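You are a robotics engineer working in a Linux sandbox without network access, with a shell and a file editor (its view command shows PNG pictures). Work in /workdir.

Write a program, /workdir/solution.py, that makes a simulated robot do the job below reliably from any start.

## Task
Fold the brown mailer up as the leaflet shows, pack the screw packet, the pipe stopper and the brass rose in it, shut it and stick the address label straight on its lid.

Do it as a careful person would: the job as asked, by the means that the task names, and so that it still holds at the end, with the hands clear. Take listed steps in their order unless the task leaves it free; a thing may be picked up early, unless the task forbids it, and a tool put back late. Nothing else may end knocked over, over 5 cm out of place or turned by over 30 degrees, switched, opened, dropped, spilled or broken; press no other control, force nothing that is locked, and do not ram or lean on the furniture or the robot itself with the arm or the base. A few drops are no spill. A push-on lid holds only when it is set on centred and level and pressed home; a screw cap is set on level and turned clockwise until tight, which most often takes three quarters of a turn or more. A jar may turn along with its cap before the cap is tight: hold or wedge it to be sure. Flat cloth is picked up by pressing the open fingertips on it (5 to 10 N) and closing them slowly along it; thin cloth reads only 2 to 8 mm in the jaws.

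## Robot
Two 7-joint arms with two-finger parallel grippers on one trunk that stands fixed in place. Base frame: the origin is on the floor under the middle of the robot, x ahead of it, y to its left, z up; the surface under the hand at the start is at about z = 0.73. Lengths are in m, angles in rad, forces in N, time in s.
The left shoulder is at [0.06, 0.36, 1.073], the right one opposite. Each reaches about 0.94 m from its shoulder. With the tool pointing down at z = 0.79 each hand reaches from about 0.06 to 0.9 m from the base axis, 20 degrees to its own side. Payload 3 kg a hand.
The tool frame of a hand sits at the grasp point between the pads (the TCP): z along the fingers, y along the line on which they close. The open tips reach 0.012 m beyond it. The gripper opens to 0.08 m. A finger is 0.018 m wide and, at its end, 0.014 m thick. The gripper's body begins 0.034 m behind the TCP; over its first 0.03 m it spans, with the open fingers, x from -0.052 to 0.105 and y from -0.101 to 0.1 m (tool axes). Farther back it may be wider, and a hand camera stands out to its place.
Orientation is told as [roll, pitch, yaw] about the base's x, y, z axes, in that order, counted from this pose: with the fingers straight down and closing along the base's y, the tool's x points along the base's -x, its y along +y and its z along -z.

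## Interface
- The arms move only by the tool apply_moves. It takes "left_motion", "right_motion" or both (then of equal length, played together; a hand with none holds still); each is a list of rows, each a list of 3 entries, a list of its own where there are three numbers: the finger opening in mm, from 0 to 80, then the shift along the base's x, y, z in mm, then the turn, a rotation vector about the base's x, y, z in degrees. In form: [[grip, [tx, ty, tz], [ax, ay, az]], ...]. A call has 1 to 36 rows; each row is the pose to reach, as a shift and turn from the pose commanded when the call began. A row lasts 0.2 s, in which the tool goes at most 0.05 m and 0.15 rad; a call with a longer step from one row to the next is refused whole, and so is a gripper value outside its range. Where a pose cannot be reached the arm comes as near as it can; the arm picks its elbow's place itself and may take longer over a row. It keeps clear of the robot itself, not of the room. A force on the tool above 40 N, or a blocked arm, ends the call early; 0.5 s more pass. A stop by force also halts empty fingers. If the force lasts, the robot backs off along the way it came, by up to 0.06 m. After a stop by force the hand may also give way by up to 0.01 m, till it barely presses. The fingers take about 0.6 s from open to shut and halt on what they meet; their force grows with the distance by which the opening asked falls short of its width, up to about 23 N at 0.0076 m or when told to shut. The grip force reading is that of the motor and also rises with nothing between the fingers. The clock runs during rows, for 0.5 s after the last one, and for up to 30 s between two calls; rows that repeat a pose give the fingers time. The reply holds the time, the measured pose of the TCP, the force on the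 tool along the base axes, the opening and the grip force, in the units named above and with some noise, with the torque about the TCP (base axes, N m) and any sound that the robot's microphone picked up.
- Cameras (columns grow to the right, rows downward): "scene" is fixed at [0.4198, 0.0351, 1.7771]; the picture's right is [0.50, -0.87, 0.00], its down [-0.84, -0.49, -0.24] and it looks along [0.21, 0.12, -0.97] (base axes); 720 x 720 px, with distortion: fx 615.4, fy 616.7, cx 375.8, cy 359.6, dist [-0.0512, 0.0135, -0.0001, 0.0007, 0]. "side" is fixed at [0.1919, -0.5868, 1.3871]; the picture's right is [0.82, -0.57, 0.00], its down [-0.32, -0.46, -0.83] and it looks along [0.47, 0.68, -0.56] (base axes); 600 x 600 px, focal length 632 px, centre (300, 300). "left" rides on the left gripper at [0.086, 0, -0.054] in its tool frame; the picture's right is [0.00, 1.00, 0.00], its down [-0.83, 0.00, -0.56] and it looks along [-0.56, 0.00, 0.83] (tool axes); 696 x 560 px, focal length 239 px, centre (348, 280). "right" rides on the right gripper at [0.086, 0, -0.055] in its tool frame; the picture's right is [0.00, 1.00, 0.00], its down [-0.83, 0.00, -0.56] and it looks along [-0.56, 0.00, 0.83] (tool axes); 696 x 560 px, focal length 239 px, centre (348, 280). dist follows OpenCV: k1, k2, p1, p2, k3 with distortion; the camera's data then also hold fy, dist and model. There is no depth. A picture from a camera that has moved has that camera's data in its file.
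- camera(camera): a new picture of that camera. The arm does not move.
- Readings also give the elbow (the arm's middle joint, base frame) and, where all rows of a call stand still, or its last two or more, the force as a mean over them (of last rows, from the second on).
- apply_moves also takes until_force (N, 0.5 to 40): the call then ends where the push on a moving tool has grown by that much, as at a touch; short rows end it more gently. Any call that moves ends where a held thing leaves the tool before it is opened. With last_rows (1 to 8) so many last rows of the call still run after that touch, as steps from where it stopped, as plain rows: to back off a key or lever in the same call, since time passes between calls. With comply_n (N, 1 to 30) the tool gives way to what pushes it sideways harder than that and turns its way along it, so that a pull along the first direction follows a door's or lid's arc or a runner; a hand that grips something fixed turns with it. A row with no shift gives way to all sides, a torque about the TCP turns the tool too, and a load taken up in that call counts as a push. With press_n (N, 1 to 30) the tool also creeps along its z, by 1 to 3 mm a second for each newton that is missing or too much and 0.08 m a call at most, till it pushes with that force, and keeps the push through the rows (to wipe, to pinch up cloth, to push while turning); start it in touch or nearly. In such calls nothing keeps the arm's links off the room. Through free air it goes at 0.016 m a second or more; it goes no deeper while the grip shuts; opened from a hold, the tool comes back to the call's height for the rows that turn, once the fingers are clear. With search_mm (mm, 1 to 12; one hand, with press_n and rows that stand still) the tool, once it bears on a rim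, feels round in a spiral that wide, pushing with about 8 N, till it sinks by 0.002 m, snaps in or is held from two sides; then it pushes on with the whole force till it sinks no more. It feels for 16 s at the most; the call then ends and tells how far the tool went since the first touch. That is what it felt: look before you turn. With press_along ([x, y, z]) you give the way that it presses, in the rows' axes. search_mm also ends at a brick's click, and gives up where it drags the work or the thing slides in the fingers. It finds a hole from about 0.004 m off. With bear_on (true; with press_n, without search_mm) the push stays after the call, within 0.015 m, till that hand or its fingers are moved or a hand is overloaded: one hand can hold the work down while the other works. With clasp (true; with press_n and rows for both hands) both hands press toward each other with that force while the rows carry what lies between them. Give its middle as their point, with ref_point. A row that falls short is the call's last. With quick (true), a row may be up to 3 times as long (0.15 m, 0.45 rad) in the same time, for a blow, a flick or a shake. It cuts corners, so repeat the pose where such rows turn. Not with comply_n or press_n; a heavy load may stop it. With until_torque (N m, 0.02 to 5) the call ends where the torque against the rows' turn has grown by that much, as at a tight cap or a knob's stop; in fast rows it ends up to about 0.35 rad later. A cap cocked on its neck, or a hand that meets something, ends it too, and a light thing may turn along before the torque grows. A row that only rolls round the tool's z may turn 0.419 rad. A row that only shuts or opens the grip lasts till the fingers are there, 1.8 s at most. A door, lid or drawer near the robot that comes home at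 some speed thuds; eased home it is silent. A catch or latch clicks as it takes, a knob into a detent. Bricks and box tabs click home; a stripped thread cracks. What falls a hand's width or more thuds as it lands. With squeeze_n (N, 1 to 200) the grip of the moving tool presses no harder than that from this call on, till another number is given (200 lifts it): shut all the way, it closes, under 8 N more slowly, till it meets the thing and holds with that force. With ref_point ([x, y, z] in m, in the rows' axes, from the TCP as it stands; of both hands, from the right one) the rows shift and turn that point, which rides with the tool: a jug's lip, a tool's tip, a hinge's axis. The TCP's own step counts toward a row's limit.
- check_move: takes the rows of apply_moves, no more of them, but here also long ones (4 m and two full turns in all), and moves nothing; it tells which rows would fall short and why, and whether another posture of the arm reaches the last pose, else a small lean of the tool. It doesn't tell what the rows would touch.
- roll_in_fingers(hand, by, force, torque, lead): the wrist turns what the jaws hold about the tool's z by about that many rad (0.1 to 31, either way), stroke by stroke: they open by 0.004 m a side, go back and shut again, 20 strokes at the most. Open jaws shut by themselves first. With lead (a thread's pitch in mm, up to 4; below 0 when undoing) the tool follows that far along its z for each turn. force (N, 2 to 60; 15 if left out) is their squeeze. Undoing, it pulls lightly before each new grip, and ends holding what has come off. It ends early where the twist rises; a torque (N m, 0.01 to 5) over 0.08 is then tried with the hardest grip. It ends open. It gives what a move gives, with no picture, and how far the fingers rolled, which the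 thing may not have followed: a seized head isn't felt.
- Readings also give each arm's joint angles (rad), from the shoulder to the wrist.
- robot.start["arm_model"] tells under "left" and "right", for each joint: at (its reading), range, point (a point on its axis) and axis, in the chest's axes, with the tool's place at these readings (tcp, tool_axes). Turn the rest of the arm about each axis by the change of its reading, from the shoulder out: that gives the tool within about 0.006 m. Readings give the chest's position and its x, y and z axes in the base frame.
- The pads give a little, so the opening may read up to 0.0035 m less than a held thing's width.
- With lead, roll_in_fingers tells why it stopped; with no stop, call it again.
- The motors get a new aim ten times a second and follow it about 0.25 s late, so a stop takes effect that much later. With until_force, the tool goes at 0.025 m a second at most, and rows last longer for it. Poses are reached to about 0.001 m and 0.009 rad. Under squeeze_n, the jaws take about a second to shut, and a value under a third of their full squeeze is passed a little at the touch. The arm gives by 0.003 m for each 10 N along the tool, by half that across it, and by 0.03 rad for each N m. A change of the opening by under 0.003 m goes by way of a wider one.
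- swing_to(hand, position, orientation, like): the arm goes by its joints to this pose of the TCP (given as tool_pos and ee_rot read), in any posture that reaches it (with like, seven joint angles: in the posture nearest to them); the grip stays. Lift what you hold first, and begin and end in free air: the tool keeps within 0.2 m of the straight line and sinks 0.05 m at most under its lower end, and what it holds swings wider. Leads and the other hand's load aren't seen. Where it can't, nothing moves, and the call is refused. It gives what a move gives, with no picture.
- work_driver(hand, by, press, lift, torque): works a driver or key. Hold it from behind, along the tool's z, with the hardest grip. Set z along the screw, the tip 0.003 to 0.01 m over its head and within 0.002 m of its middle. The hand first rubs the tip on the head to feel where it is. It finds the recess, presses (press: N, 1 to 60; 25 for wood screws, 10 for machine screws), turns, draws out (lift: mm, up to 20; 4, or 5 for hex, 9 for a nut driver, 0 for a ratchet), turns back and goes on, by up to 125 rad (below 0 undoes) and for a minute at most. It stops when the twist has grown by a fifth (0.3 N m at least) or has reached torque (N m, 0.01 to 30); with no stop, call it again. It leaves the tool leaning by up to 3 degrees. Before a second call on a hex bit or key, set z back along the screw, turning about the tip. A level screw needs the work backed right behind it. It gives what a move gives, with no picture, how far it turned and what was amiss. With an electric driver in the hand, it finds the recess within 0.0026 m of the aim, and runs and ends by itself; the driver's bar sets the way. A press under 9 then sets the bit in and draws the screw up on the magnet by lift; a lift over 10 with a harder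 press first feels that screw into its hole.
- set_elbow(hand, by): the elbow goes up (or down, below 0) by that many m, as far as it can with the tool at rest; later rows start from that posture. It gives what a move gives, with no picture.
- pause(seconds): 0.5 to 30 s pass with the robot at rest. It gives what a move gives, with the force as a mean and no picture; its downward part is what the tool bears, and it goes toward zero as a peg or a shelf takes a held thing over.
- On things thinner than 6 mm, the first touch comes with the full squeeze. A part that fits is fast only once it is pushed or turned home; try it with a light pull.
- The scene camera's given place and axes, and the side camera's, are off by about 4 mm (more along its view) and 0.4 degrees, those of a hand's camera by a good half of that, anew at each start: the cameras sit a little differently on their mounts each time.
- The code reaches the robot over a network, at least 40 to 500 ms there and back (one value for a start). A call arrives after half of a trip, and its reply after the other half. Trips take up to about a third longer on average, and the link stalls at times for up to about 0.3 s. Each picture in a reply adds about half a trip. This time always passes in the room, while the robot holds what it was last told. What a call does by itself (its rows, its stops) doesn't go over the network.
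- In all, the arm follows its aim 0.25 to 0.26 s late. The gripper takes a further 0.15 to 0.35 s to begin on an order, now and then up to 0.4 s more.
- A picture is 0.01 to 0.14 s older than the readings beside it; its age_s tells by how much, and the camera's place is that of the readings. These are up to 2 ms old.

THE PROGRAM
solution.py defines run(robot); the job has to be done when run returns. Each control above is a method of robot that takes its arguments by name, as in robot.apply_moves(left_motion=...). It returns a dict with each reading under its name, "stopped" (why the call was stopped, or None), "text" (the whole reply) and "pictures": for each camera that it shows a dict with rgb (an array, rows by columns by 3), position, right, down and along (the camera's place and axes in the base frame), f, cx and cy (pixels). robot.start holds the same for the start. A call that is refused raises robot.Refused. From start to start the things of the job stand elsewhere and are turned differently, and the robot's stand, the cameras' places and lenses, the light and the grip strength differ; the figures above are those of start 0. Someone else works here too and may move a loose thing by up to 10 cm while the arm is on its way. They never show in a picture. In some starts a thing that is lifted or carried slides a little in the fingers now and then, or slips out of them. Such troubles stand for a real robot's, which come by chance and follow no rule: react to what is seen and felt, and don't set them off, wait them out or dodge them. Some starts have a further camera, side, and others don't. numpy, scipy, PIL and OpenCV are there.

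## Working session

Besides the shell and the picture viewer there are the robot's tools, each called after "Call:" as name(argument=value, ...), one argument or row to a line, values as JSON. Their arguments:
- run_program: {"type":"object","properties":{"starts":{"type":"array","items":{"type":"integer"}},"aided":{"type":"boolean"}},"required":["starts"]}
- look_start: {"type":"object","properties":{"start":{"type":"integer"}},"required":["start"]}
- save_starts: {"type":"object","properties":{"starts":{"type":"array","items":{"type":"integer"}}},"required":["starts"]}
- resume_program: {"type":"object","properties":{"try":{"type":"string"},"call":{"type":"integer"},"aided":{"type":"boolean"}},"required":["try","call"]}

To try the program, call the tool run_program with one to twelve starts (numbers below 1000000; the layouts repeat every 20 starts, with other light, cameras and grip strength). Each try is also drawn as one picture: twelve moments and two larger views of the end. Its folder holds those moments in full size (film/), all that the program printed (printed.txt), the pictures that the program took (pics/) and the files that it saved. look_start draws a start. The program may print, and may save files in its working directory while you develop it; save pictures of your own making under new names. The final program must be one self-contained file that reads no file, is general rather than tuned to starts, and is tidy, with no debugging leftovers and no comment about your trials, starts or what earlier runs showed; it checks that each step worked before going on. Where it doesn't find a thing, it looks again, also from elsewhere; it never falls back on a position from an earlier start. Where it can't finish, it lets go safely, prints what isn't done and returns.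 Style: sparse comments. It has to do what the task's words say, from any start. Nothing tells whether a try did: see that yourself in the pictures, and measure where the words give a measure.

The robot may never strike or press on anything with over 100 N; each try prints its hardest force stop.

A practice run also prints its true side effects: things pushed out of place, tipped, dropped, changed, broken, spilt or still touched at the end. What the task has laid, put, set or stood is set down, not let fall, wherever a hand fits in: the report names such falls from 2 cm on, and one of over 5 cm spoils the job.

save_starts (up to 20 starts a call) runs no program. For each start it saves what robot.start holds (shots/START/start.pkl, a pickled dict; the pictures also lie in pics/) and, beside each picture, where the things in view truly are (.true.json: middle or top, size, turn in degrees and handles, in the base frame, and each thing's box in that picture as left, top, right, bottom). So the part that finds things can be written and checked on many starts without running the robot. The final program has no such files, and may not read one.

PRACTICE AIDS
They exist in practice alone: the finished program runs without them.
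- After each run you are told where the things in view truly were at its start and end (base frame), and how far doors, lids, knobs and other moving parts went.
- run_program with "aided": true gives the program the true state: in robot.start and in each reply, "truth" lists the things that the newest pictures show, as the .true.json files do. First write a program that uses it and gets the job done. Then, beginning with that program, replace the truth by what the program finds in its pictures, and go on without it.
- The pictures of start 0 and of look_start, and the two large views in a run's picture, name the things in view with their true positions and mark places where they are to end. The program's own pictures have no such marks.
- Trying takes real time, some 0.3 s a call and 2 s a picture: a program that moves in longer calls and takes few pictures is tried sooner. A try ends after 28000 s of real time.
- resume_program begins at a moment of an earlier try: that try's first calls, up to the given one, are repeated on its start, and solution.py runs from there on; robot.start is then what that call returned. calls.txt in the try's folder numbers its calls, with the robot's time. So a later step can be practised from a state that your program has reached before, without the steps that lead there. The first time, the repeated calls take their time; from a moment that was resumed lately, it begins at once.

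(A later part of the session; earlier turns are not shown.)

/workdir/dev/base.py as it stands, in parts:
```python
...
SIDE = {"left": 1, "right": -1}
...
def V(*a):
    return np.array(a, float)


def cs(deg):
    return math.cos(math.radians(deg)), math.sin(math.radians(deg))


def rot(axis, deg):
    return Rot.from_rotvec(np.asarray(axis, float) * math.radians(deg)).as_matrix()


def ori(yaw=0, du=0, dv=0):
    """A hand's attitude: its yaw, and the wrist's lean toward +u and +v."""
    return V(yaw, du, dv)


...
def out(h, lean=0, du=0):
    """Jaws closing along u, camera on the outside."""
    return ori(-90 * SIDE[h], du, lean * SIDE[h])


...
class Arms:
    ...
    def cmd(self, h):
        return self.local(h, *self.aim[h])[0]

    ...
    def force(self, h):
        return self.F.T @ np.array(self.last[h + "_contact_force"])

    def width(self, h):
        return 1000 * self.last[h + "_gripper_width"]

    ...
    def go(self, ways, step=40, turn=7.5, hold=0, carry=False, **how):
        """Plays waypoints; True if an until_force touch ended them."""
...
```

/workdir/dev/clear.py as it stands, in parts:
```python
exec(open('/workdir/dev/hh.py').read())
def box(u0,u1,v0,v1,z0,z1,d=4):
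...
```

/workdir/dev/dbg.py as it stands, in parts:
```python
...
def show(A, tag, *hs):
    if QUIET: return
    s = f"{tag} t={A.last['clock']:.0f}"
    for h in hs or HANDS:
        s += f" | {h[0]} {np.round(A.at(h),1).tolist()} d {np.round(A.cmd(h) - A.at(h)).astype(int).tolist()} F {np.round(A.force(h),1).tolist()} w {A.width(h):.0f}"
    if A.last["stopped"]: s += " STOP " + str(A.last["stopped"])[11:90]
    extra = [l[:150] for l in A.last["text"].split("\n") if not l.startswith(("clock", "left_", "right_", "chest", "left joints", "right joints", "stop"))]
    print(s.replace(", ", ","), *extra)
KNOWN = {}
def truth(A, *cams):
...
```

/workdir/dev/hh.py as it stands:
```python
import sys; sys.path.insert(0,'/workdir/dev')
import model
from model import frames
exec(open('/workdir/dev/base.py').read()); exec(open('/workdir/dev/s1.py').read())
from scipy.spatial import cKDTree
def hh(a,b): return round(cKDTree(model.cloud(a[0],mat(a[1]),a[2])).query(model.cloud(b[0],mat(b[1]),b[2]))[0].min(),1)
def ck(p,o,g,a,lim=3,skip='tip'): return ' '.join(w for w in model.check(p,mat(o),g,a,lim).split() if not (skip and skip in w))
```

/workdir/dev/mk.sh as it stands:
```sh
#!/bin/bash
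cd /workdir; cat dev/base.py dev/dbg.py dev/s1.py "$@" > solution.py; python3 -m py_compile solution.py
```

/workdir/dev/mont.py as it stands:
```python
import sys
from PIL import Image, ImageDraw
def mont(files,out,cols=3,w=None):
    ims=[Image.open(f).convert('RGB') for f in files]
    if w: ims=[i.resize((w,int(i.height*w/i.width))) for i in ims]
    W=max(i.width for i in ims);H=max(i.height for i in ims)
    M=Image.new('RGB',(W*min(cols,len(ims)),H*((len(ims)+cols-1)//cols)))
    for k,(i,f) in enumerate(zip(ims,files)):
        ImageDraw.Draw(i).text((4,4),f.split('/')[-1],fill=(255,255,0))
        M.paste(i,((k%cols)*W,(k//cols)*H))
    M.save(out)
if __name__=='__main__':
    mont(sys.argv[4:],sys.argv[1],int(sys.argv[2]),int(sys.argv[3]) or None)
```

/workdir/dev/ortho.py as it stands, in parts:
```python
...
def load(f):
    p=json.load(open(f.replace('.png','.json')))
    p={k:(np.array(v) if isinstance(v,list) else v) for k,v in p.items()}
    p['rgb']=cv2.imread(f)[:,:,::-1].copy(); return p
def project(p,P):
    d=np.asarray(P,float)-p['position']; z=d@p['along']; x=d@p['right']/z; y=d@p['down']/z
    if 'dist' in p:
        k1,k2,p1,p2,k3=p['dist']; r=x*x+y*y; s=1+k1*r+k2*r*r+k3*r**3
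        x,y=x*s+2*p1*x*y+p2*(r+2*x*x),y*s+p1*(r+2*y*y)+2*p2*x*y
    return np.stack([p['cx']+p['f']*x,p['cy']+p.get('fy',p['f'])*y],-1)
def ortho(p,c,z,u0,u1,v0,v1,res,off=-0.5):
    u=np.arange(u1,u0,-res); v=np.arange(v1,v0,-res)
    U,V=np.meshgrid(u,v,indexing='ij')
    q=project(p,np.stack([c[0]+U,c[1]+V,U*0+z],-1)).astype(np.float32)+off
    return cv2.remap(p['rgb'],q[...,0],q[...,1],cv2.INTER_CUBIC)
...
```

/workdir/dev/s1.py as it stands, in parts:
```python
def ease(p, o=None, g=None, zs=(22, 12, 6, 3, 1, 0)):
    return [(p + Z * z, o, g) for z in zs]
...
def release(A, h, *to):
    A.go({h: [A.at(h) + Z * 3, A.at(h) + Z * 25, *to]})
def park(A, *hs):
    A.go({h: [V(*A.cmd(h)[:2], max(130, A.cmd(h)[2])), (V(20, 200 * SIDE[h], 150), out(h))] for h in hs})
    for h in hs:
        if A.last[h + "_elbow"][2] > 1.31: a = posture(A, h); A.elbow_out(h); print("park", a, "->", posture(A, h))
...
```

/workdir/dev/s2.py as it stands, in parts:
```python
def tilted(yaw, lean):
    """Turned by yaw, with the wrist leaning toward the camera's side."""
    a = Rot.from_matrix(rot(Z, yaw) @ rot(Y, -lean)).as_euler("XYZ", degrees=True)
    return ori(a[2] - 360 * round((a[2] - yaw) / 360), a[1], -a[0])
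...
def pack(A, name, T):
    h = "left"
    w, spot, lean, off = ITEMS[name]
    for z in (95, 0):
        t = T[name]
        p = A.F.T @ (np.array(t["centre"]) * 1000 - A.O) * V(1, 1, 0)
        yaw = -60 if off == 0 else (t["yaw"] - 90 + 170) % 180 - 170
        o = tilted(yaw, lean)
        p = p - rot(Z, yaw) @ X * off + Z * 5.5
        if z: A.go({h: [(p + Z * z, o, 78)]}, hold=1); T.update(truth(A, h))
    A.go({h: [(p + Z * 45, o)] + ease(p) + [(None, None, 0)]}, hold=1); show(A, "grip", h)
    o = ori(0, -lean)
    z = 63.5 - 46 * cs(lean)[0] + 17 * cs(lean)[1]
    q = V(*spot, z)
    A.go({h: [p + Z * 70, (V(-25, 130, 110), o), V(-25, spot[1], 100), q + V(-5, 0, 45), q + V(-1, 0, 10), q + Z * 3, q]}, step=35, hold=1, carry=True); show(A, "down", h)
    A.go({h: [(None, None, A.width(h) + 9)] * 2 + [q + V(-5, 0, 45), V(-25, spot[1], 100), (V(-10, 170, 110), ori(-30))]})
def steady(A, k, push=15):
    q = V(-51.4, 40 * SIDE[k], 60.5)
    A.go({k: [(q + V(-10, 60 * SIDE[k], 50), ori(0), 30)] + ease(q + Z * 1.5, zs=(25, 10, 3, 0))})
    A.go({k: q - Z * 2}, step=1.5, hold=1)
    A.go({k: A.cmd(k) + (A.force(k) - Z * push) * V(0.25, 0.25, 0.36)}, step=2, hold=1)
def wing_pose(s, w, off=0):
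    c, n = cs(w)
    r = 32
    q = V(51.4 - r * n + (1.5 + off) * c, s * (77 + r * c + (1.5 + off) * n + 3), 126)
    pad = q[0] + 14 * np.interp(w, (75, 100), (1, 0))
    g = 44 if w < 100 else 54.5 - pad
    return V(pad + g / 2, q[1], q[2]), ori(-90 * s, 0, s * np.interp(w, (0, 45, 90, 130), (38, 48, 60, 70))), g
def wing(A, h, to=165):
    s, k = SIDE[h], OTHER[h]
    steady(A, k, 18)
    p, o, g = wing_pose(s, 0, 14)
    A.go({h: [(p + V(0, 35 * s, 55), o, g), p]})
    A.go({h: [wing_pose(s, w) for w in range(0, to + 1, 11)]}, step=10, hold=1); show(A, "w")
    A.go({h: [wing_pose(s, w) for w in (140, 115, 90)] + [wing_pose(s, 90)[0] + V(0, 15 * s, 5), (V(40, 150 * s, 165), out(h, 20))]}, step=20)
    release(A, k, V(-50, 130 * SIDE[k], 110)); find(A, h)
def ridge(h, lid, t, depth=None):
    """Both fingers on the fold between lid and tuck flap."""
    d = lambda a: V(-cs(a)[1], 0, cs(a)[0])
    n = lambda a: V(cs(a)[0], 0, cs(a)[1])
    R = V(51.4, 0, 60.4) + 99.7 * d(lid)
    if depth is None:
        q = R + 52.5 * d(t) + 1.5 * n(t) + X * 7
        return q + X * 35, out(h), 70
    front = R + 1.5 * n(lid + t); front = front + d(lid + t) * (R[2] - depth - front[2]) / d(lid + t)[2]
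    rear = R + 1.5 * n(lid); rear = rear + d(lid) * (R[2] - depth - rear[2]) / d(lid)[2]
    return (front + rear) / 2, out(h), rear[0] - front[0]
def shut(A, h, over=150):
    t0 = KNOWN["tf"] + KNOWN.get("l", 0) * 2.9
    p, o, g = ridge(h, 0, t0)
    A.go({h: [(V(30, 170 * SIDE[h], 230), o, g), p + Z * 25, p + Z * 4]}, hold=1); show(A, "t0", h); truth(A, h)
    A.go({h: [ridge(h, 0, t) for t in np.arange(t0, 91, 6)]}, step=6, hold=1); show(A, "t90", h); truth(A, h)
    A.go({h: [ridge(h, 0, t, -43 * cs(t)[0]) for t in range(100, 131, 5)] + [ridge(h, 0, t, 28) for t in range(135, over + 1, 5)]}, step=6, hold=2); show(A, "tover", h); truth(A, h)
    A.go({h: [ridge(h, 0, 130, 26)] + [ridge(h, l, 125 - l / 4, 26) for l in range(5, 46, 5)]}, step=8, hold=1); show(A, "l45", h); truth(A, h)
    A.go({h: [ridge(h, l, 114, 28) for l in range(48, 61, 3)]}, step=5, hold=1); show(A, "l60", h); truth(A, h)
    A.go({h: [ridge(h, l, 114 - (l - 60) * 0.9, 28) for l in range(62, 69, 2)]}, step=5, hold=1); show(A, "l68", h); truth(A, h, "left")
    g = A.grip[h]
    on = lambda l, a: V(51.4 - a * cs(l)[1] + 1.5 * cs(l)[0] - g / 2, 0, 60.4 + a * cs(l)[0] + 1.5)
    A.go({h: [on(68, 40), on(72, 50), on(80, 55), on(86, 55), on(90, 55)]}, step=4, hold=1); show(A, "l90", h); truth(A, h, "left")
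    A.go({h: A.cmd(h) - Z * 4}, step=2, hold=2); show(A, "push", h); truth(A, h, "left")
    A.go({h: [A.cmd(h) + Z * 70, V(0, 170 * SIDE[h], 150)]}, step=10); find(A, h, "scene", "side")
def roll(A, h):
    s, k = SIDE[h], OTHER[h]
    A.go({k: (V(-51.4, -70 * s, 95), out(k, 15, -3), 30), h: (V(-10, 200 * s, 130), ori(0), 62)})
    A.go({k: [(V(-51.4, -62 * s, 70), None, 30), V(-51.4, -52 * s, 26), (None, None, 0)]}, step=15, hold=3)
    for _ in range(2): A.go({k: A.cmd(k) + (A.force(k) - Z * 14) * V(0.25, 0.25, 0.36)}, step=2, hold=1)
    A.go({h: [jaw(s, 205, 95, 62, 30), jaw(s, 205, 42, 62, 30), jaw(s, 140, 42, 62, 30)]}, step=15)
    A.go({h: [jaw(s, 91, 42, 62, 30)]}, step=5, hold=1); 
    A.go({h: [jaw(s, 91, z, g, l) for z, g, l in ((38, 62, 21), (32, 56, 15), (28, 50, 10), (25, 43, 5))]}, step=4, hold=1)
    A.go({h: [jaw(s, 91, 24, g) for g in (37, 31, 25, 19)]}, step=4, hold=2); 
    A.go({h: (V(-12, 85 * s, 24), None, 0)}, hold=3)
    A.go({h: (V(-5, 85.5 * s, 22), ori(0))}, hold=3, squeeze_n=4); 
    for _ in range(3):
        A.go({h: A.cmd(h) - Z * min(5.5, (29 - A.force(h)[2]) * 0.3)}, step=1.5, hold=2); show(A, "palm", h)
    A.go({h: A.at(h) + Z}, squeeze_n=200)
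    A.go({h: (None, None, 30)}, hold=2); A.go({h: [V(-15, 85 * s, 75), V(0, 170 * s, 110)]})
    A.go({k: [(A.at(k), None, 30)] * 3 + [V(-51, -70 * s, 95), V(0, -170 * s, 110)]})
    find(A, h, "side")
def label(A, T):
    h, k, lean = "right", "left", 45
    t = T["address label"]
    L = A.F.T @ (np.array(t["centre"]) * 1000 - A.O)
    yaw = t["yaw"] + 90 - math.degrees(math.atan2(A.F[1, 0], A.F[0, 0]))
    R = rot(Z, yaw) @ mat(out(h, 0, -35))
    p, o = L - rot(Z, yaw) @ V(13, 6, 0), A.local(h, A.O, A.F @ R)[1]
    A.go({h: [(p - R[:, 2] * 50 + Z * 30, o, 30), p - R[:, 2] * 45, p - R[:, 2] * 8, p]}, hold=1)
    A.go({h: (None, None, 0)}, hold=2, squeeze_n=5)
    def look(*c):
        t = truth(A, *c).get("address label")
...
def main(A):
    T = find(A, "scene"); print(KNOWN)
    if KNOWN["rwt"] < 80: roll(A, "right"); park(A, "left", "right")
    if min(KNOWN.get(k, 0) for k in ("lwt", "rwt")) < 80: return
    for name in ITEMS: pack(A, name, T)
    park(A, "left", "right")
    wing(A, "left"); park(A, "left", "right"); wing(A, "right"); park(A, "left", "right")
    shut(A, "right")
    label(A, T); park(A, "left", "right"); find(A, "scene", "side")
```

Call:
run_program(
  starts=[8,7],
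  aided=true,
)

```text
start 8: the program ran to its end; ended at 28 s after 19 calls; force stops 0; side effects: none; picture: runs/068_start8/film.png
truly, at the start (base frame, m): brown mailer middle [0.438, -0.04, 0.743], turned -90.0 degrees; screw packet middle [0.523, 0.224, 0.75], turned -109.0 degrees; brown mailer inside top [0.442, -0.04, 0.745], turned -90.0 degrees; pipe stopper middle [0.415, 0.3, 0.75], turned -7.0 degrees; brass rose middle [0.649, 0.3, 0.75], turned -109.0 degrees; address label middle [0.493, -0.34, 0.817], turned -90.0 degrees; brown mailer left inner wall middle [0.438, 0.143, 0.743], turned to -0.0 degrees (shut 90.0, open 0.0); brown mailer right lid wing middle [0.599, -0.138, 0.743], turned to 0.0 degrees (shut 90.0, open 0.0); brown mailer left wall top middle [0.438, 0.111, 0.743], turned to -0.0 degrees (shut 90.0, open 0.0); brown mailer right back ear middle [0.518, -0.147, 0.743], turned to 0.0 degrees (shut 90.0, open 0.0); label feeder middle [0.554, -0.34, 0.779], turned -90.0 degrees; brown mailer left outer wall middle [0.438, 0.078, 0.743], turned to 0.0 degrees (shut 90.0, open 0.0); brown mailer lid middle [0.598, -0.04, 0.743], turned to -0.0 degrees (shut 90.0, open 0.0); brown mailer tuck flap middle [0.674, -0.04, 0.743], turned to -0.0 degrees (shut 90.0, open 0.0); brown mailer left back ear middle [0.518, 0.068, 0.743], turned to 0.0 degrees (shut 90.0, open 0.0); brown mailer back wall middle [0.519, -0.04, 0.743], turned to -0.0 degrees (shut 90.0, open 0.0)
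truly, at the end (base frame, m): brown mailer middle [0.438, -0.04, 0.743], turned -90.0 degrees; screw packet middle [0.523, 0.224, 0.75], turned -109.0 degrees; brown mailer inside top [0.442, -0.04, 0.745], turned -90.0 degrees; pipe stopper middle [0.415, 0.302, 0.75], turned -7.0 degrees; brass rose middle [0.649, 0.3, 0.75], turned -109.0 degrees; address label middle [0.493, -0.34, 0.817], turned -90.0 degrees; brown mailer left inner wall middle [0.438, 0.143, 0.743], turned to 0.0 degrees (shut 90.0, open 0.0); brown mailer left wall top middle [0.438, 0.111, 0.743], turned to 0.0 degrees (shut 90.0, open 0.0); brown mailer left outer wall middle [0.438, 0.078, 0.743], turned to -0.0 degrees (shut 90.0, open 0.0); brown mailer left front ear middle [0.358, 0.068, 0.743], turned to -0.0 degrees (shut 90.0, open 0.0); brown mailer left back ear middle [0.518, 0.068, 0.743], turned to 0.0 degrees (shut 90.0, open 0.0); brown mailer left lid wing middle [0.599, 0.059, 0.743], turned to 0.0 degrees (shut 90.0, open 0.0); brown mailer right lid wing middle [0.599, -0.138, 0.743], turned to 0.0 degrees (shut 90.0, open 0.0); brown mailer right back ear middle [0.518, -0.147, 0.743], turned to 0.0 degrees (shut 90.0, open 0.0); label feeder middle [0.554, -0.34, 0.779], turned -90.0 degrees; brown mailer front wall middle [0.357, -0.04, 0.743], turned to 0.0 degrees (shut 90.0, open 0.0)
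truly, parts that move: brown mailer left inner wall turns from 90 (shut) to 0 (open) degrees: -0 at the start, -0 to -0 on the way, 0 at the end; brown mailer right lid wing turns from 90 (shut) to 0 (open) degrees: 0 at the start, 0 to 0 on the way, 0 at the end; brown mailer left wall top turns from 90 (shut) to 0 (open) degrees: -0 at the start, -0 to -0 on the way, 0 at the end; brown mailer right back ear turns from 90 (shut) to 0 (open) degrees: 0 at the start, 0 to 0 on the way, 0 at the end; brown mailer left outer wall turns from 90 (shut) to 0 (open) degrees: 0 at the start, 0 to 0 on the way, -0 at the end; brown mailer lid turns from 90 (shut) to 0 (open) degrees: -0 at the start, -0 to -0 on the way, -0 at the end; brown mailer tuck flap turns from 90 (shut) to 0 (open) degrees: -0 at the start, -0 to -0 on the way, -0 at the end; brown mailer left back ear turns from 90 (shut) to 0 (open) degrees: 0 at the start, 0 to 0 on the way, 0 at the end
   T: box [438,-40,1] y0 t0
pipe stopper 5.5 [0. 0. 0.] [0. 0. 0.] z 5.7 [ 0.  -0.7  0.1]
 shut z 5.6 [ 0.1 -0.1 -0.4] 38.1 [0. 0. 0.]
 lift 38.1
pipe stopper 2.5 [0. 0. 0.] [0. 0. 0.] z 2.5 [0.  0.3 0. ]
 shut z 2.4 [ 0.  -0.4 -0.2] 39.4 [0. 0. 0.]
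 lift 39.4

start 7: the program ran to its end; ended at 22 s after 19 calls; force stops 0; side effects: none; picture: runs/068_start7/film.png
truly, at the start (base frame, m): brown mailer middle [0.488, -0.04, 0.743], turned -90.0 degrees; screw packet middle [0.705, 0.31, 0.75], turned 72.0 degrees; brown mailer inside top [0.492, -0.04, 0.745], turned -90.0 degrees; pipe stopper middle [0.501, 0.304, 0.75], turned 102.0 degrees; brass rose middle [0.595, 0.252, 0.75], turned -63.0 degrees; address label middle [0.543, -0.34, 0.817], turned -90.0 degrees; label feeder middle [0.604, -0.34, 0.779], turned -90.0 degrees; brown mailer right back ear middle [0.568, -0.147, 0.743], turned to 0.0 degrees (shut 90.0, open 0.0); brown mailer right lid wing middle [0.649, -0.138, 0.743], turned to 0.0 degrees (shut 90.0, open 0.0); brown mailer right inner wall middle [0.488, -0.223, 0.743], turned to -0.0 degrees (shut 90.0, open 0.0); brown mailer right wall top middle [0.488, -0.191, 0.743], turned to -0.0 degrees (shut 90.0, open 0.0); brown mailer right outer wall middle [0.488, -0.158, 0.743], turned to 0.0 degrees (shut 90.0, open 0.0); brown mailer back wall middle [0.569, -0.04, 0.743], turned to -0.0 degrees (shut 90.0, open 0.0); brown mailer lid middle [0.648, -0.04, 0.743], turned to -0.0 degrees (shut 90.0, open 0.0); brown mailer left inner wall middle [0.488, 0.143, 0.743], turned to -0.0 degrees (shut 90.0, open 0.0); teal job board middle [0.563, -0.04, 0.736], turned -90.0 degrees
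truly, at the end (base frame, m): brown mailer middle [0.488, -0.04, 0.743], turned -90.0 degrees; screw packet middle [0.705, 0.31, 0.75], turned 72.0 degrees; brown mailer inside top [0.492, -0.04, 0.745], turned -90.0 degrees; pipe stopper middle [0.501, 0.304, 0.75], turned 102.0 degrees; brass rose middle [0.595, 0.252, 0.75], turned -63.0 degrees; address label middle [0.543, -0.34, 0.817], turned -90.0 degrees; brown mailer left inner wall middle [0.488, 0.143, 0.743], turned to 0.0 degrees (shut 90.0, open 0.0); brown mailer left wall top middle [0.488, 0.111, 0.743], turned to 0.0 degrees (shut 90.0, open 0.0); brown mailer left outer wall middle [0.488, 0.078, 0.743], turned to -0.0 degrees (shut 90.0, open 0.0); brown mailer left back ear middle [0.568, 0.067, 0.743], turned to 0.0 degrees (shut 90.0, open 0.0); brown mailer left front ear middle [0.408, 0.067, 0.743], turned to -0.0 degrees (shut 90.0, open 0.0); label feeder middle [0.604, -0.34, 0.779], turned -90.0 degrees; brown mailer left lid wing middle [0.649, 0.058, 0.743], turned to 0.0 degrees (shut 90.0, open 0.0); brown mailer right back ear middle [0.568, -0.147, 0.743], turned to 0.0 degrees (shut 90.0, open 0.0); brown mailer right lid wing middle [0.649, -0.138, 0.743], turned to 0.0 degrees (shut 90.0, open 0.0); brown mailer right inner wall middle [0.488, -0.223, 0.743], turned to 0.0 degrees (shut 90.0, open 0.0)
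truly, parts that move: brown mailer right back ear turns from 90 (shut) to 0 (open) degrees: 0 at the start, 0 to 0 on the way, 0 at the end; brown mailer right lid wing turns from 90 (shut) to 0 (open) degrees: 0 at the start, 0 to 0 on the way, 0 at the end; brown mailer right inner wall turns from 90 (shut) to 0 (open) degrees: -0 at the start, -0 to -0 on the way, 0 at the end; brown mailer right wall top turns from 90 (shut) to 0 (open) degrees: -0 at the start, -0 to -0 on the way, -0 at the end; brown mailer right outer wall turns from 90 (shut) to 0 (open) degrees: 0 at the start, 0 to 0 on the way, 0 at the end; brown mailer back wall turns from 90 (shut) to 0 (open) degrees: -0 at the start, -0 to -0 on the way, -0 at the end; brown mailer lid turns from 90 (shut) to 0 (open) degrees: -0 at the start, -0 to -0 on the way, -0 at the end; brown mailer left inner wall turns from 90 (shut) to 0 (open) degrees: -0 at the start, -0 to -0 on the way, 0 at the end
   T: box [488,-40,1] y0 t0
pipe stopper 5.5 [0. 0. 0.] [0. 0. 0.] z 5.4 [-0.5  0.4 -0.5]
 shut z 5.4 [0.3 0.3 0. ] 38.5 [0. 0. 0.]
 lift 38.5
pipe stopper 2.5 [0. 0. 0.] [0. 0. 0.] z 2.1 [-0.5  0.5 -0.7]
 shut z 2.1 [-0.3  0.3 -0.6] 39.7 [1. 0. 0.]
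 lift 39.7
```

```bash
cd /workdir; ls runs/067_start8/pics/*left.png runs/067_start8/film; ls runs/065_start8/pics/*left.png; python3 - <<'E'
import sys,glob; sys.path.insert(0,'dev')
import cv2, numpy as np, ortho
for r in ('065','067'):
  for f in sorted(glob.glob(f'runs/{r}_start8/pics/*_left.png')):
    p=ortho.load(f); print(f[-12:],p['position'].round(3),p['along'].round(2),ortho.project(p,[0.415,0.3,0.75]).round())
E
```

```text
runs/067_start8/pics/386_left.png
runs/067_start8/pics/392_left.png
runs/067_start8/pics/397_left.png
runs/067_start8/pics/410_left.png

runs/067_start8/film:
00_505s.png
01_506s.png
02_506s.png
03_534s.png
04_564s.png
05_596s.png
06_596s.png
07_628s.png
08_664s.png
09_665s.png
10_665s.png
11_665s.png
runs/065_start8/pics/364_left.png
runs/065_start8/pics/402_left.png
runs/065_start8/pics/405_left.png
runs/065_start8/pics/408_left.png
runs/065_start8/pics/410_left.png
runs/065_start8/pics/413_left.png
runs/065_start8/pics/415_left.png
runs/065_start8/pics/418_left.png
runs/065_start8/pics/421_left.png
runs/065_start8/pics/423_left.png
runs/065_start8/pics/426_left.png
runs/065_start8/pics/428_left.png
runs/065_start8/pics/431_left.png
runs/065_start8/pics/434_left.png
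runs/065_start8/pics/436_left.png
runs/065_start8/pics/439_left.png
runs/065_start8/pics/448_left.png
runs/065_start8/pics/452_left.png
runs/065_start8/pics/457_left.png
364_left.png [0.469 0.244 0.964] [ 0.01 -0.56 -0.83] [260.   5.]
402_left.png [0.462 0.243 0.961] [ 0.01 -0.56 -0.83] [268.   3.]
405_left.png [0.6   0.378 0.879] [ 0.33 -0.54 -0.78] [-235.  -20.]
408_left.png [0.601 0.379 0.909] [ 0.33 -0.54 -0.78] [-106.    6.]
410_left.png [ 0.342 -0.069  0.821] [ 0.63  0.01 -0.77] [1192.  317.]
413_left.png [ 0.331 -0.07   0.902] [ 0.63  0.01 -0.77] [854. 244.]
415_left.png [0.359 0.169 0.919] [ 0.49 -0.27 -0.83] [604.  85.]
418_left.png [0.368 0.376 0.879] [ 0.32 -0.54 -0.77] [350. 261.]
421_left.png [0.367 0.376 0.91 ] [ 0.33 -0.54 -0.77] [351. 238.]
423_left.png [ 0.341 -0.016  0.821] [ 0.63  0.01 -0.77] [1066.  318.]
426_left.png [ 0.33  -0.016  0.902] [ 0.63  0.01 -0.77] [778. 244.]
428_left.png [0.359 0.172 0.921] [ 0.49 -0.28 -0.83] [597.  87.]
431_left.png [0.413 0.258 0.855] [ 0.75 -0.24 -0.61] [ 520. -106.]
434_left.png [0.412 0.259 0.89 ] [ 0.75 -0.25 -0.61] [468. -74.]
436_left.png [ 0.359 -0.043  0.807] [ 0.79  0.01 -0.61] [1344.  257.]
439_left.png [ 0.32  -0.045  0.881] [ 0.79  0.01 -0.61] [858. 220.]
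448_left.png [0.493 0.134 0.807] [ 0.01 -0.97  0.25] [450. 299.]
452_left.png [0.493 0.101 0.808] [ 0.01 -0.97  0.25] [434. 288.]
457_left.png [0.472 0.224 0.941] [ 0.01 -0.56 -0.83] [233. -73.]
386_left.png [0.601 0.377 0.903] [ 0.32 -0.54 -0.78] [-127.   -2.]
392_left.png [0.368 0.377 0.902] [ 0.32 -0.54 -0.77] [349. 245.]
397_left.png [0.413 0.259 0.882] [ 0.75 -0.24 -0.61] [476. -89.]
410_left.png [0.484 0.213 0.943] [ 0.01 -0.81 -0.58] [ -45. -920.]
```

```bash
cd /workdir; python3 dev/mont.py dev/a.png 2 560 runs/067_start8/pics/392_left.png runs/065_start8/pics/418_left.png runs/065_start8/pics/421_left.png runs/068_start8/pics/$(ls runs/068_start8/pics | grep left.png | sed -n 2p); grep -n -B1 -A6 "^33[0-9] " runs/067_start8/calls.txt | head -20
```

```text
329-329 538.1 s apply_moves
330:330 539.6 s apply_moves
331:331 542.2 s apply_moves
332:332 544.2 s apply_moves
333:333 546.6 s apply_moves
334:334 547.0 s camera
335:335 547.5 s camera
336:336 551.5 s apply_moves
337:337 553.7 s apply_moves
338:338 554.0 s camera
339:339 558.4 s apply_moves
340-340 563.8 s apply_moves
341-341 567.1 s apply_moves
342-342 569.1 s apply_moves
343-343 569.4 s camera
344-344 573.4 s apply_moves
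345-345 578.4 s apply_moves
```

View /workdir/dev/a.png

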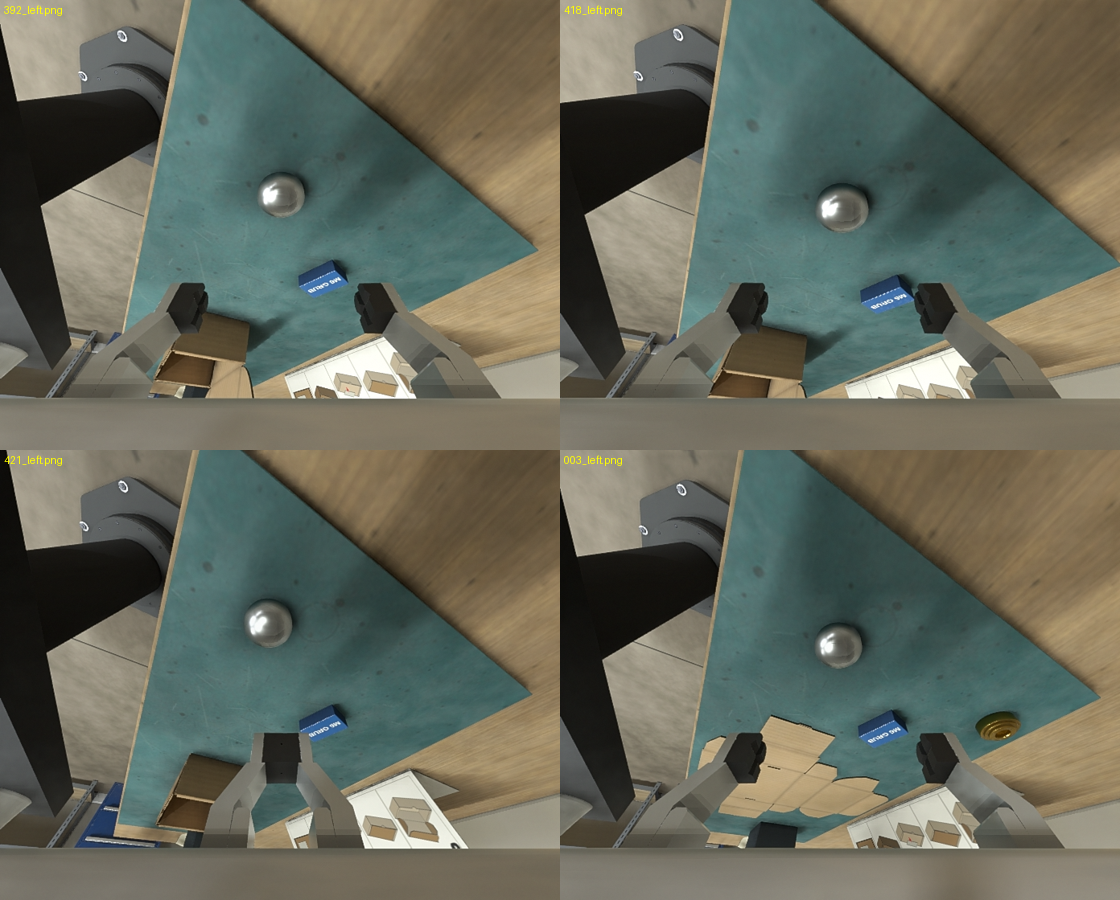

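```bash
cd /workdir; python3 - <<'E'
s=open('dev/s2.py').read()
s=s.replace("* off + Z * 5.5","* off + Z * (2.5 + 9 * cs(lean)[1])").replace("A.go({h: [(p + Z * 45, o)] + ease(p) + [(None, None, 0)]}, hold=1); show","A.go({h: [(p + Z * 45, o)] + ease(p)}, hold=1); A.go({h: (None, None, 0)}); show")
s=s.replace("""        if z: A.go({h: [(p + Z * z, o, 78)]}, hold=1); T.update(truth(A, h))""","""        if z: A.go({h: [(p + Z * 60, o, 78)]})""")
s=s.replace("+ 1.5 * n(t) + X * 7\n","+ 1.5 * n(t) + X * 10\n")
s=s.replace("""    t0 = KNOWN["tf"] + KNOWN.get("l", 0) * 2.9
    p, o, g = ridge(h, 0, t0)
    A.go({h: [(V(30, 170 * SIDE[h], 230), o, g), p + Z * 25, p + Z * 4]}, hold=1); show(A, "t0", h); truth(A, h)
""","""    palm = lambda t: (V(66.4 - 52.5 * cs(t)[1], 0, 115.6 + 52.5 * cs(t)[0]), out(h), 80)
    A.go({h: [(V(30, 150 * SIDE[h], 230), out(h), 80), V(48, 0, 230), V(48, 0, 175)]})
    A.go({h: [palm(t) for t in range(20, 87, 6)]}, step=6, hold=1); show(A, "palm", h); truth(A, h)
    t0 = 42
    p, o, g = ridge(h, 0, t0)
    A.go({h: [palm(t) for t in (70, 55, 40)] + [V(33, 0, 215), (p + Z * 15, o, g), p + Z * 5]}, step=15, hold=1); show(A, "t0", h); truth(A, h)
""").replace("-43 * cs(t)[0]","-41 * cs(t)[0]").replace("ridge(h, 0, t, 28) for","ridge(h, 0, t, 27) for")
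s=s.replace("""step=6, hold=1); show(A, "t90", h); truth(A, h)""","""step=6, hold=1)""")
s=s.replace("""    wing(A, "left"); park(A, "left", "right"); wing(A, "right"); park(A, "left", "right")
""","""    wing(A, "left"); wing(A, "right"); park(A, "left", "right")
""").replace("""    steady(A, k, 18)
""","""    A.go({h: (V(30, 180 * s, 165), out(h, 20)), k: (V(-40, -160 * s, 130), ori(30 * s))})
    steady(A, k, 18)
""")
open('dev/s2.py','w').write(s)
E
dev/mk.sh dev/s2.py
```

```text
(no output)
```

Call:
resume_program(
  try="062_start8",
  call=315,
  aided=true,
)

```text
start 8: the program ran to its end; ended at 675 s after 72 calls; force stops 1, the hardest at 47 N; side effects: parcel flap is still touched; parcel lid is still touched; picture: runs/069_start8/film.png
truly, at the start (base frame, m): brown mailer middle [0.438, -0.04, 0.743], turned -90.0 degrees; screw packet middle [0.523, 0.224, 0.75], turned -109.0 degrees; brown mailer inside top [0.442, -0.04, 0.745], turned -90.0 degrees; pipe stopper middle [0.415, 0.3, 0.75], turned -7.0 degrees; brass rose middle [0.649, 0.3, 0.75], turned -109.0 degrees; address label middle [0.493, -0.34, 0.817], turned -90.0 degrees; brown mailer left inner wall middle [0.438, 0.143, 0.743], turned to -0.0 degrees (shut 90.0, open 0.0); brown mailer right lid wing middle [0.599, -0.138, 0.743], turned to 0.0 degrees (shut 90.0, open 0.0); brown mailer left wall top middle [0.438, 0.111, 0.743], turned to -0.0 degrees (shut 90.0, open 0.0); brown mailer right back ear middle [0.518, -0.147, 0.743], turned to 0.0 degrees (shut 90.0, open 0.0); label feeder middle [0.554, -0.34, 0.779], turned -90.0 degrees; brown mailer left outer wall middle [0.438, 0.078, 0.743], turned to 0.0 degrees (shut 90.0, open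 0.0); brown mailer lid middle [0.598, -0.04, 0.743], turned to -0.0 degrees (shut 90.0, open 0.0); brown mailer tuck flap middle [0.674, -0.04, 0.743], turned to -0.0 degrees (shut 90.0, open 0.0); brown mailer left back ear middle [0.518, 0.068, 0.743], turned to 0.0 degrees (shut 90.0, open 0.0); brown mailer back wall middle [0.519, -0.04, 0.743], turned to -0.0 degrees (shut 90.0, open 0.0)
truly, at the end (base frame, m): brown mailer middle [0.45, -0.027, 0.744], turned -77.0 degrees; screw packet middle [0.477, -0.019, 0.754], turned -78.0 degrees; pipe stopper middle [0.343, 0.28, 0.75], turned -6.0 degrees; brass rose middle [0.443, -0.058, 0.754], turned -37.0 degrees; address label middle [0.493, -0.34, 0.817], turned -90.0 degrees; brown mailer tuck flap middle [0.445, -0.028, 0.873], turned to 120.3 degrees (shut 90.0, open 0.0); brown mailer lid middle [0.479, -0.02, 0.848], turned to 22.7 degrees (shut 90.0, open 0.0); brown mailer left lid wing middle [0.443, 0.052, 0.84], turned to 84.5 degrees (shut 90.0, open 0.0); brown mailer right lid wing middle [0.483, -0.11, 0.841], turned to 58.2 degrees (shut 90.0, open 0.0); brown mailer back wall middle [0.499, -0.016, 0.773], turned to 91.3 degrees (shut 90.0, open 0.0); brown mailer right wall top middle [0.469, -0.11, 0.803], turned to 94.4 degrees (shut 90.0, open 0.0); brown mailer left wall top middle [0.431, 0.056, 0.803], turned to 88.8 degrees (shut 90.0, open 0.0); brown mailer front wall middle [0.397, -0.039, 0.773], turned to 84.6 degrees (shut 90.0, open 0.0); brown mailer right inner wall middle [0.468, -0.107, 0.774], turned to 84.9 degrees (shut 90.0, open 0.0); brown mailer left inner wall middle [0.432, 0.052, 0.774], turned to 90.5 degrees (shut 90.0, open 0.0); brown mailer right outer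 wall middle [0.469, -0.114, 0.774], turned to 89.5 degrees (shut 90.0, open 0.0)
truly, parts that move: brown mailer left inner wall turns from 90 (shut) to 0 (open) degrees: -0 at the start, -0 to 90.5 on the way, 90.5 at the end; brown mailer right lid wing turns from 90 (shut) to 0 (open) degrees: 0 at the start, 0 to 119.3 on the way, 58.2 at the end; brown mailer left wall top turns from 90 (shut) to 0 (open) degrees: -0 at the start, -0 to 89.2 on the way, 88.8 at the end; brown mailer right back ear turns from 90 (shut) to 0 (open) degrees: 0 at the start, 0 to 89.8 on the way, 89.5 at the end; brown mailer left outer wall turns from 90 (shut) to 0 (open) degrees: 0 at the start, 0 to 89.5 on the way, 89.5 at the end; brown mailer lid turns from 90 (shut) to 0 (open) degrees: -0 at the start, -0.8 to 24.5 on the way, 22.7 at the end; brown mailer tuck flap turns from 90 (shut) to 0 (open) degrees: -0 at the start, -0 to 147.1 on the way, 120.3 at the end; brown mailer left back ear turns from 90 (shut) to 0 (open) degrees: 0 at the start, 0 to 89.5 on the way, 89.4 at the end
   T: lbe=89 liw=90 low=90 lwt=89 rbe=85 riw=63 row=51 rwt=52 box [448,-40,1] y0 t0
{'lbe': 89, 'liw': 90, 'low': 90, 'lwt': 89, 'rbe': 85, 'riw': 63, 'row': 51, 'rwt': 52}
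palm t=534 | r [-4.9,-84.9,18.6] d [0,-1,-2] F [-3.4,-0.9,6.8] w 10 heard: click
palm t=536 | r [-4.0,-84.8,16.3] d [-1,-1,-5] F [-1.5,-0.1,14.6] w 10
palm t=538 | r [-4.0,-84.8,15.5] d [-1,-1,-9] F [-1.4,-3.5,27.4] w 10
   T: rbe=89 rfe=89 riw=88 row=90 rwt=91 box [2,0,1] y1 t0
grip t=559 | l [204.0,337.0,3.1] d [1,0,0] F [0.3,-0.0,-0.5] w 45
down t=564 | l [-13.5,-24.6,18.3] d [-1,0,1] F [-0.4,0.7,-0.4] w 45
grip t=574 | l [-29.2,341.7,4.1] d [0,-1,-1] F [-0.3,-0.1,-0.4] w 0
down t=579 | l [-14.1,26.1,20.2] d [0,0,-1] F [-0.3,-0.3,0.1] w 0
grip t=590 | l [63.6,266.5,5.3] d [3,0,0] F [0.2,-0.5,-0.7] w 51
down t=594 | l [14.5,1.2,25.8] d [0,-1,-1] F [-0.4,-0.4,-0.1] w 51
w t=615 | l [47.4,49.8,126.4] d [1,0,0] F [0.2,3.4,0.2] w 13 | r [-51.5,-39.0,59.7] d [0,-1,-6] F [0.2,-3.1,15.0] w 30
   T: fw=84 llw=85 tf=22 box [3,-2,1] y-1 t0
w t=636 | l [-50.6,40.9,58.0] d [-1,-1,-5] F [-2.2,4.7,14.7] w 30 | r [50.8,-52.3,126.7] d [-3,3,-1] F [3.4,-7.6,2.4] w 14
   T: lfe=89 rlw=62 tf=15 box [16,18,1] y13 t0
park e1.36 q-0.7,0.7,-0.4 -> e1.26 q-1.2,1.1,-0.1
park e1.33 q-0.8,0.8,-0.9 -> e1.18 q-1.3,1.3,-0.7
palm t=655 | r [14.0,0.0,118.9] d [0,0,0] F [-0.8,-0.1,2.5] w 80
   T: bw=91 tf=86 box [0,1,3] y13 t2
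t0 t=658 | r [62.4,0.2,206.8] d [0,0,-2] F [-0.7,0.3,-0.4] w 70
   T: tf=33 box [0,1,1] y13 t0
tover t=667 | r [43.2,0.6,135.2] d [0,-1,-2] F [1.0,1.2,2.4] w 19
   T: tf=147 box [3,1,1] y13 t0
l45 t=671 | r [-10.7,0.3,108.3] d [0,0,-3] F [2.9,-0.2,8.8] w 41
   T: l=24 riw=86 rlw=60 rwt=94 tf=132 box [-18,1,1] y13 t0
{'lbe': 89, 'liw': 90, 'low': 90, 'lwt': 89, 'rbe': 89, 'riw': 86, 'row': 90, 'rwt': 94, 'rfe': 89, 'fw': 84, 'llw': 85, 'tf': 132, 'lfe': 89, 'rlw': 60, 'bw': 91, 'l': 24}
TROUBLE stopped in row 7 (right hand): the force on the tool passed its limit at 47 N (the readings are from after the stop); the commanded pose is now the measured one
ABORT t=674 | l [19.8,200.0,149.9] d [0,0,0] F [0.0,0.2,0.5] w 30 | r [-12.3,0.1,106.2] d [0,0,-3] F [-3.5,-2.5,8.9] w 56 STOP row 7 (right hand): the force on the tool passed its limit at 47 N (the reading
   T: rlw=58 tf=120 box [-19,1,2] y13 t0
```

```bash
cd /workdir
python3 - <<'E'
s=open('dev/s2.py').read()
a=s.index("    for z in (95, 0):"); b=s.index("    o = ori(0, -lean)\n")
s=s[:a]+'''    for _ in range(3):
        t = T[name]
        p = A.F.T @ (np.array(t["centre"]) * 1000 - A.O) * V(1, 1, 0)
        yaw = -60 if off == 0 else (t["yaw"] - 90 + 170) % 180 - 170
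        o = tilted(yaw, lean)
        p = p - rot(Z, yaw) @ X * off + Z * (2.5 + 9 * cs(lean)[1])
        A.go({h: [(p + Z * 60, o, 78), p + Z * 30]}, hold=1)
        if name == "pipe stopper":
            T.update(truth(A, h)); print("moved", np.round(np.array(T[name]["centre"]) - t["centre"], 3))
            if np.linalg.norm(np.array(T[name]["centre"]) - t["centre"]) > 0.005: continue
        A.go({h: ease(p)}, hold=1)
        if A.force(h)[2] < 6:
            A.go({h: (None, None, 0)}); show(A, "grip", h)
            if A.width(h) > w - 8: break
        show(A, "miss", h); A.go({h: [(None, None, 78), p + Z * 60]}); T.update(truth(A, h))
'''+s[b:]
a=s.index("def steady("); b=s.index("def wing_pose(")
s=s[:a]+'''def steady(A, k, push=20):
    q = V(-63, 10 * SIDE[k], 15)
    A.go({k: [(q + V(-10, 40 * SIDE[k], 75), ori(0), 0), q + V(-10, 0, 40), q + V(-8, 0, 12), q + V(-1, 0, 6), q + Z * 3]})
    A.go({k: q - Z * 2}, step=1.5, hold=1)
    A.go({k: A.cmd(k) + (A.force(k) - Z * push) * V(0.1, 0.25, 0.33)}, step=2, hold=1); show(A, "steady", k)
'''+s[b:]
s=s.replace("def wing(A, h, to=165):","def wing(A, h, to=171):").replace("for w in range(0, to + 1, 11)]","for w in np.linspace(0, to, 17)]").replace("release(A, k, V(-50, 130 * SIDE[k], 110))","release(A, k, V(-70, 20 * SIDE[k], 80), V(-50, 130 * SIDE[k], 110))")
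s=s.replace("t0 = 42","t0 = 38").replace('''step=6, hold=1); show(A, "palm", h); truth(A, h)
    t0''','''step=6, hold=1)
    t0''').replace('''show(A, "t0", h); truth(A, h)''','')
open('dev/s2.py','w').write(s)
exec(open('/workdir/dev/hh.py').read()); exec(s)
a=dict(front=90,back=90,tuck=28)
for n in "LR": a.update({"fear"+n:90,"bear"+n:90,"outer"+n:90,"top"+n:90,"inner"+n:90})
H=(V(-63,-10,15),ori(0),0); print(ck(*H,a,8,None))
print([hh(H,wing_pose(1,w)) for w in (0,45,90,130,170)], wing_pose(1,171))
E
dev/mk.sh dev/s2.py
```

```text
body/front:-1.1 body/innerL:-1.0 body/innerR:-1.0 body/topL:-1.0 body/topR:-1.0 body/outerL:-1.0 body/outerR:-1.0 f+up/front:-0.4 f-up/front:-0.4 f+tip/front:1.1 f-tip/front:1.1 body/fearL:1.4 body/fearR:1.4
[np.float64(70.4), np.float64(60.1), np.float64(40.8), np.float64(19.5), np.float64(9.0)] (array([ 49.7062823,  48.6286248, 126.       ]), array([-90.,   0.,  70.]), np.float64(9.587435392180097))
```

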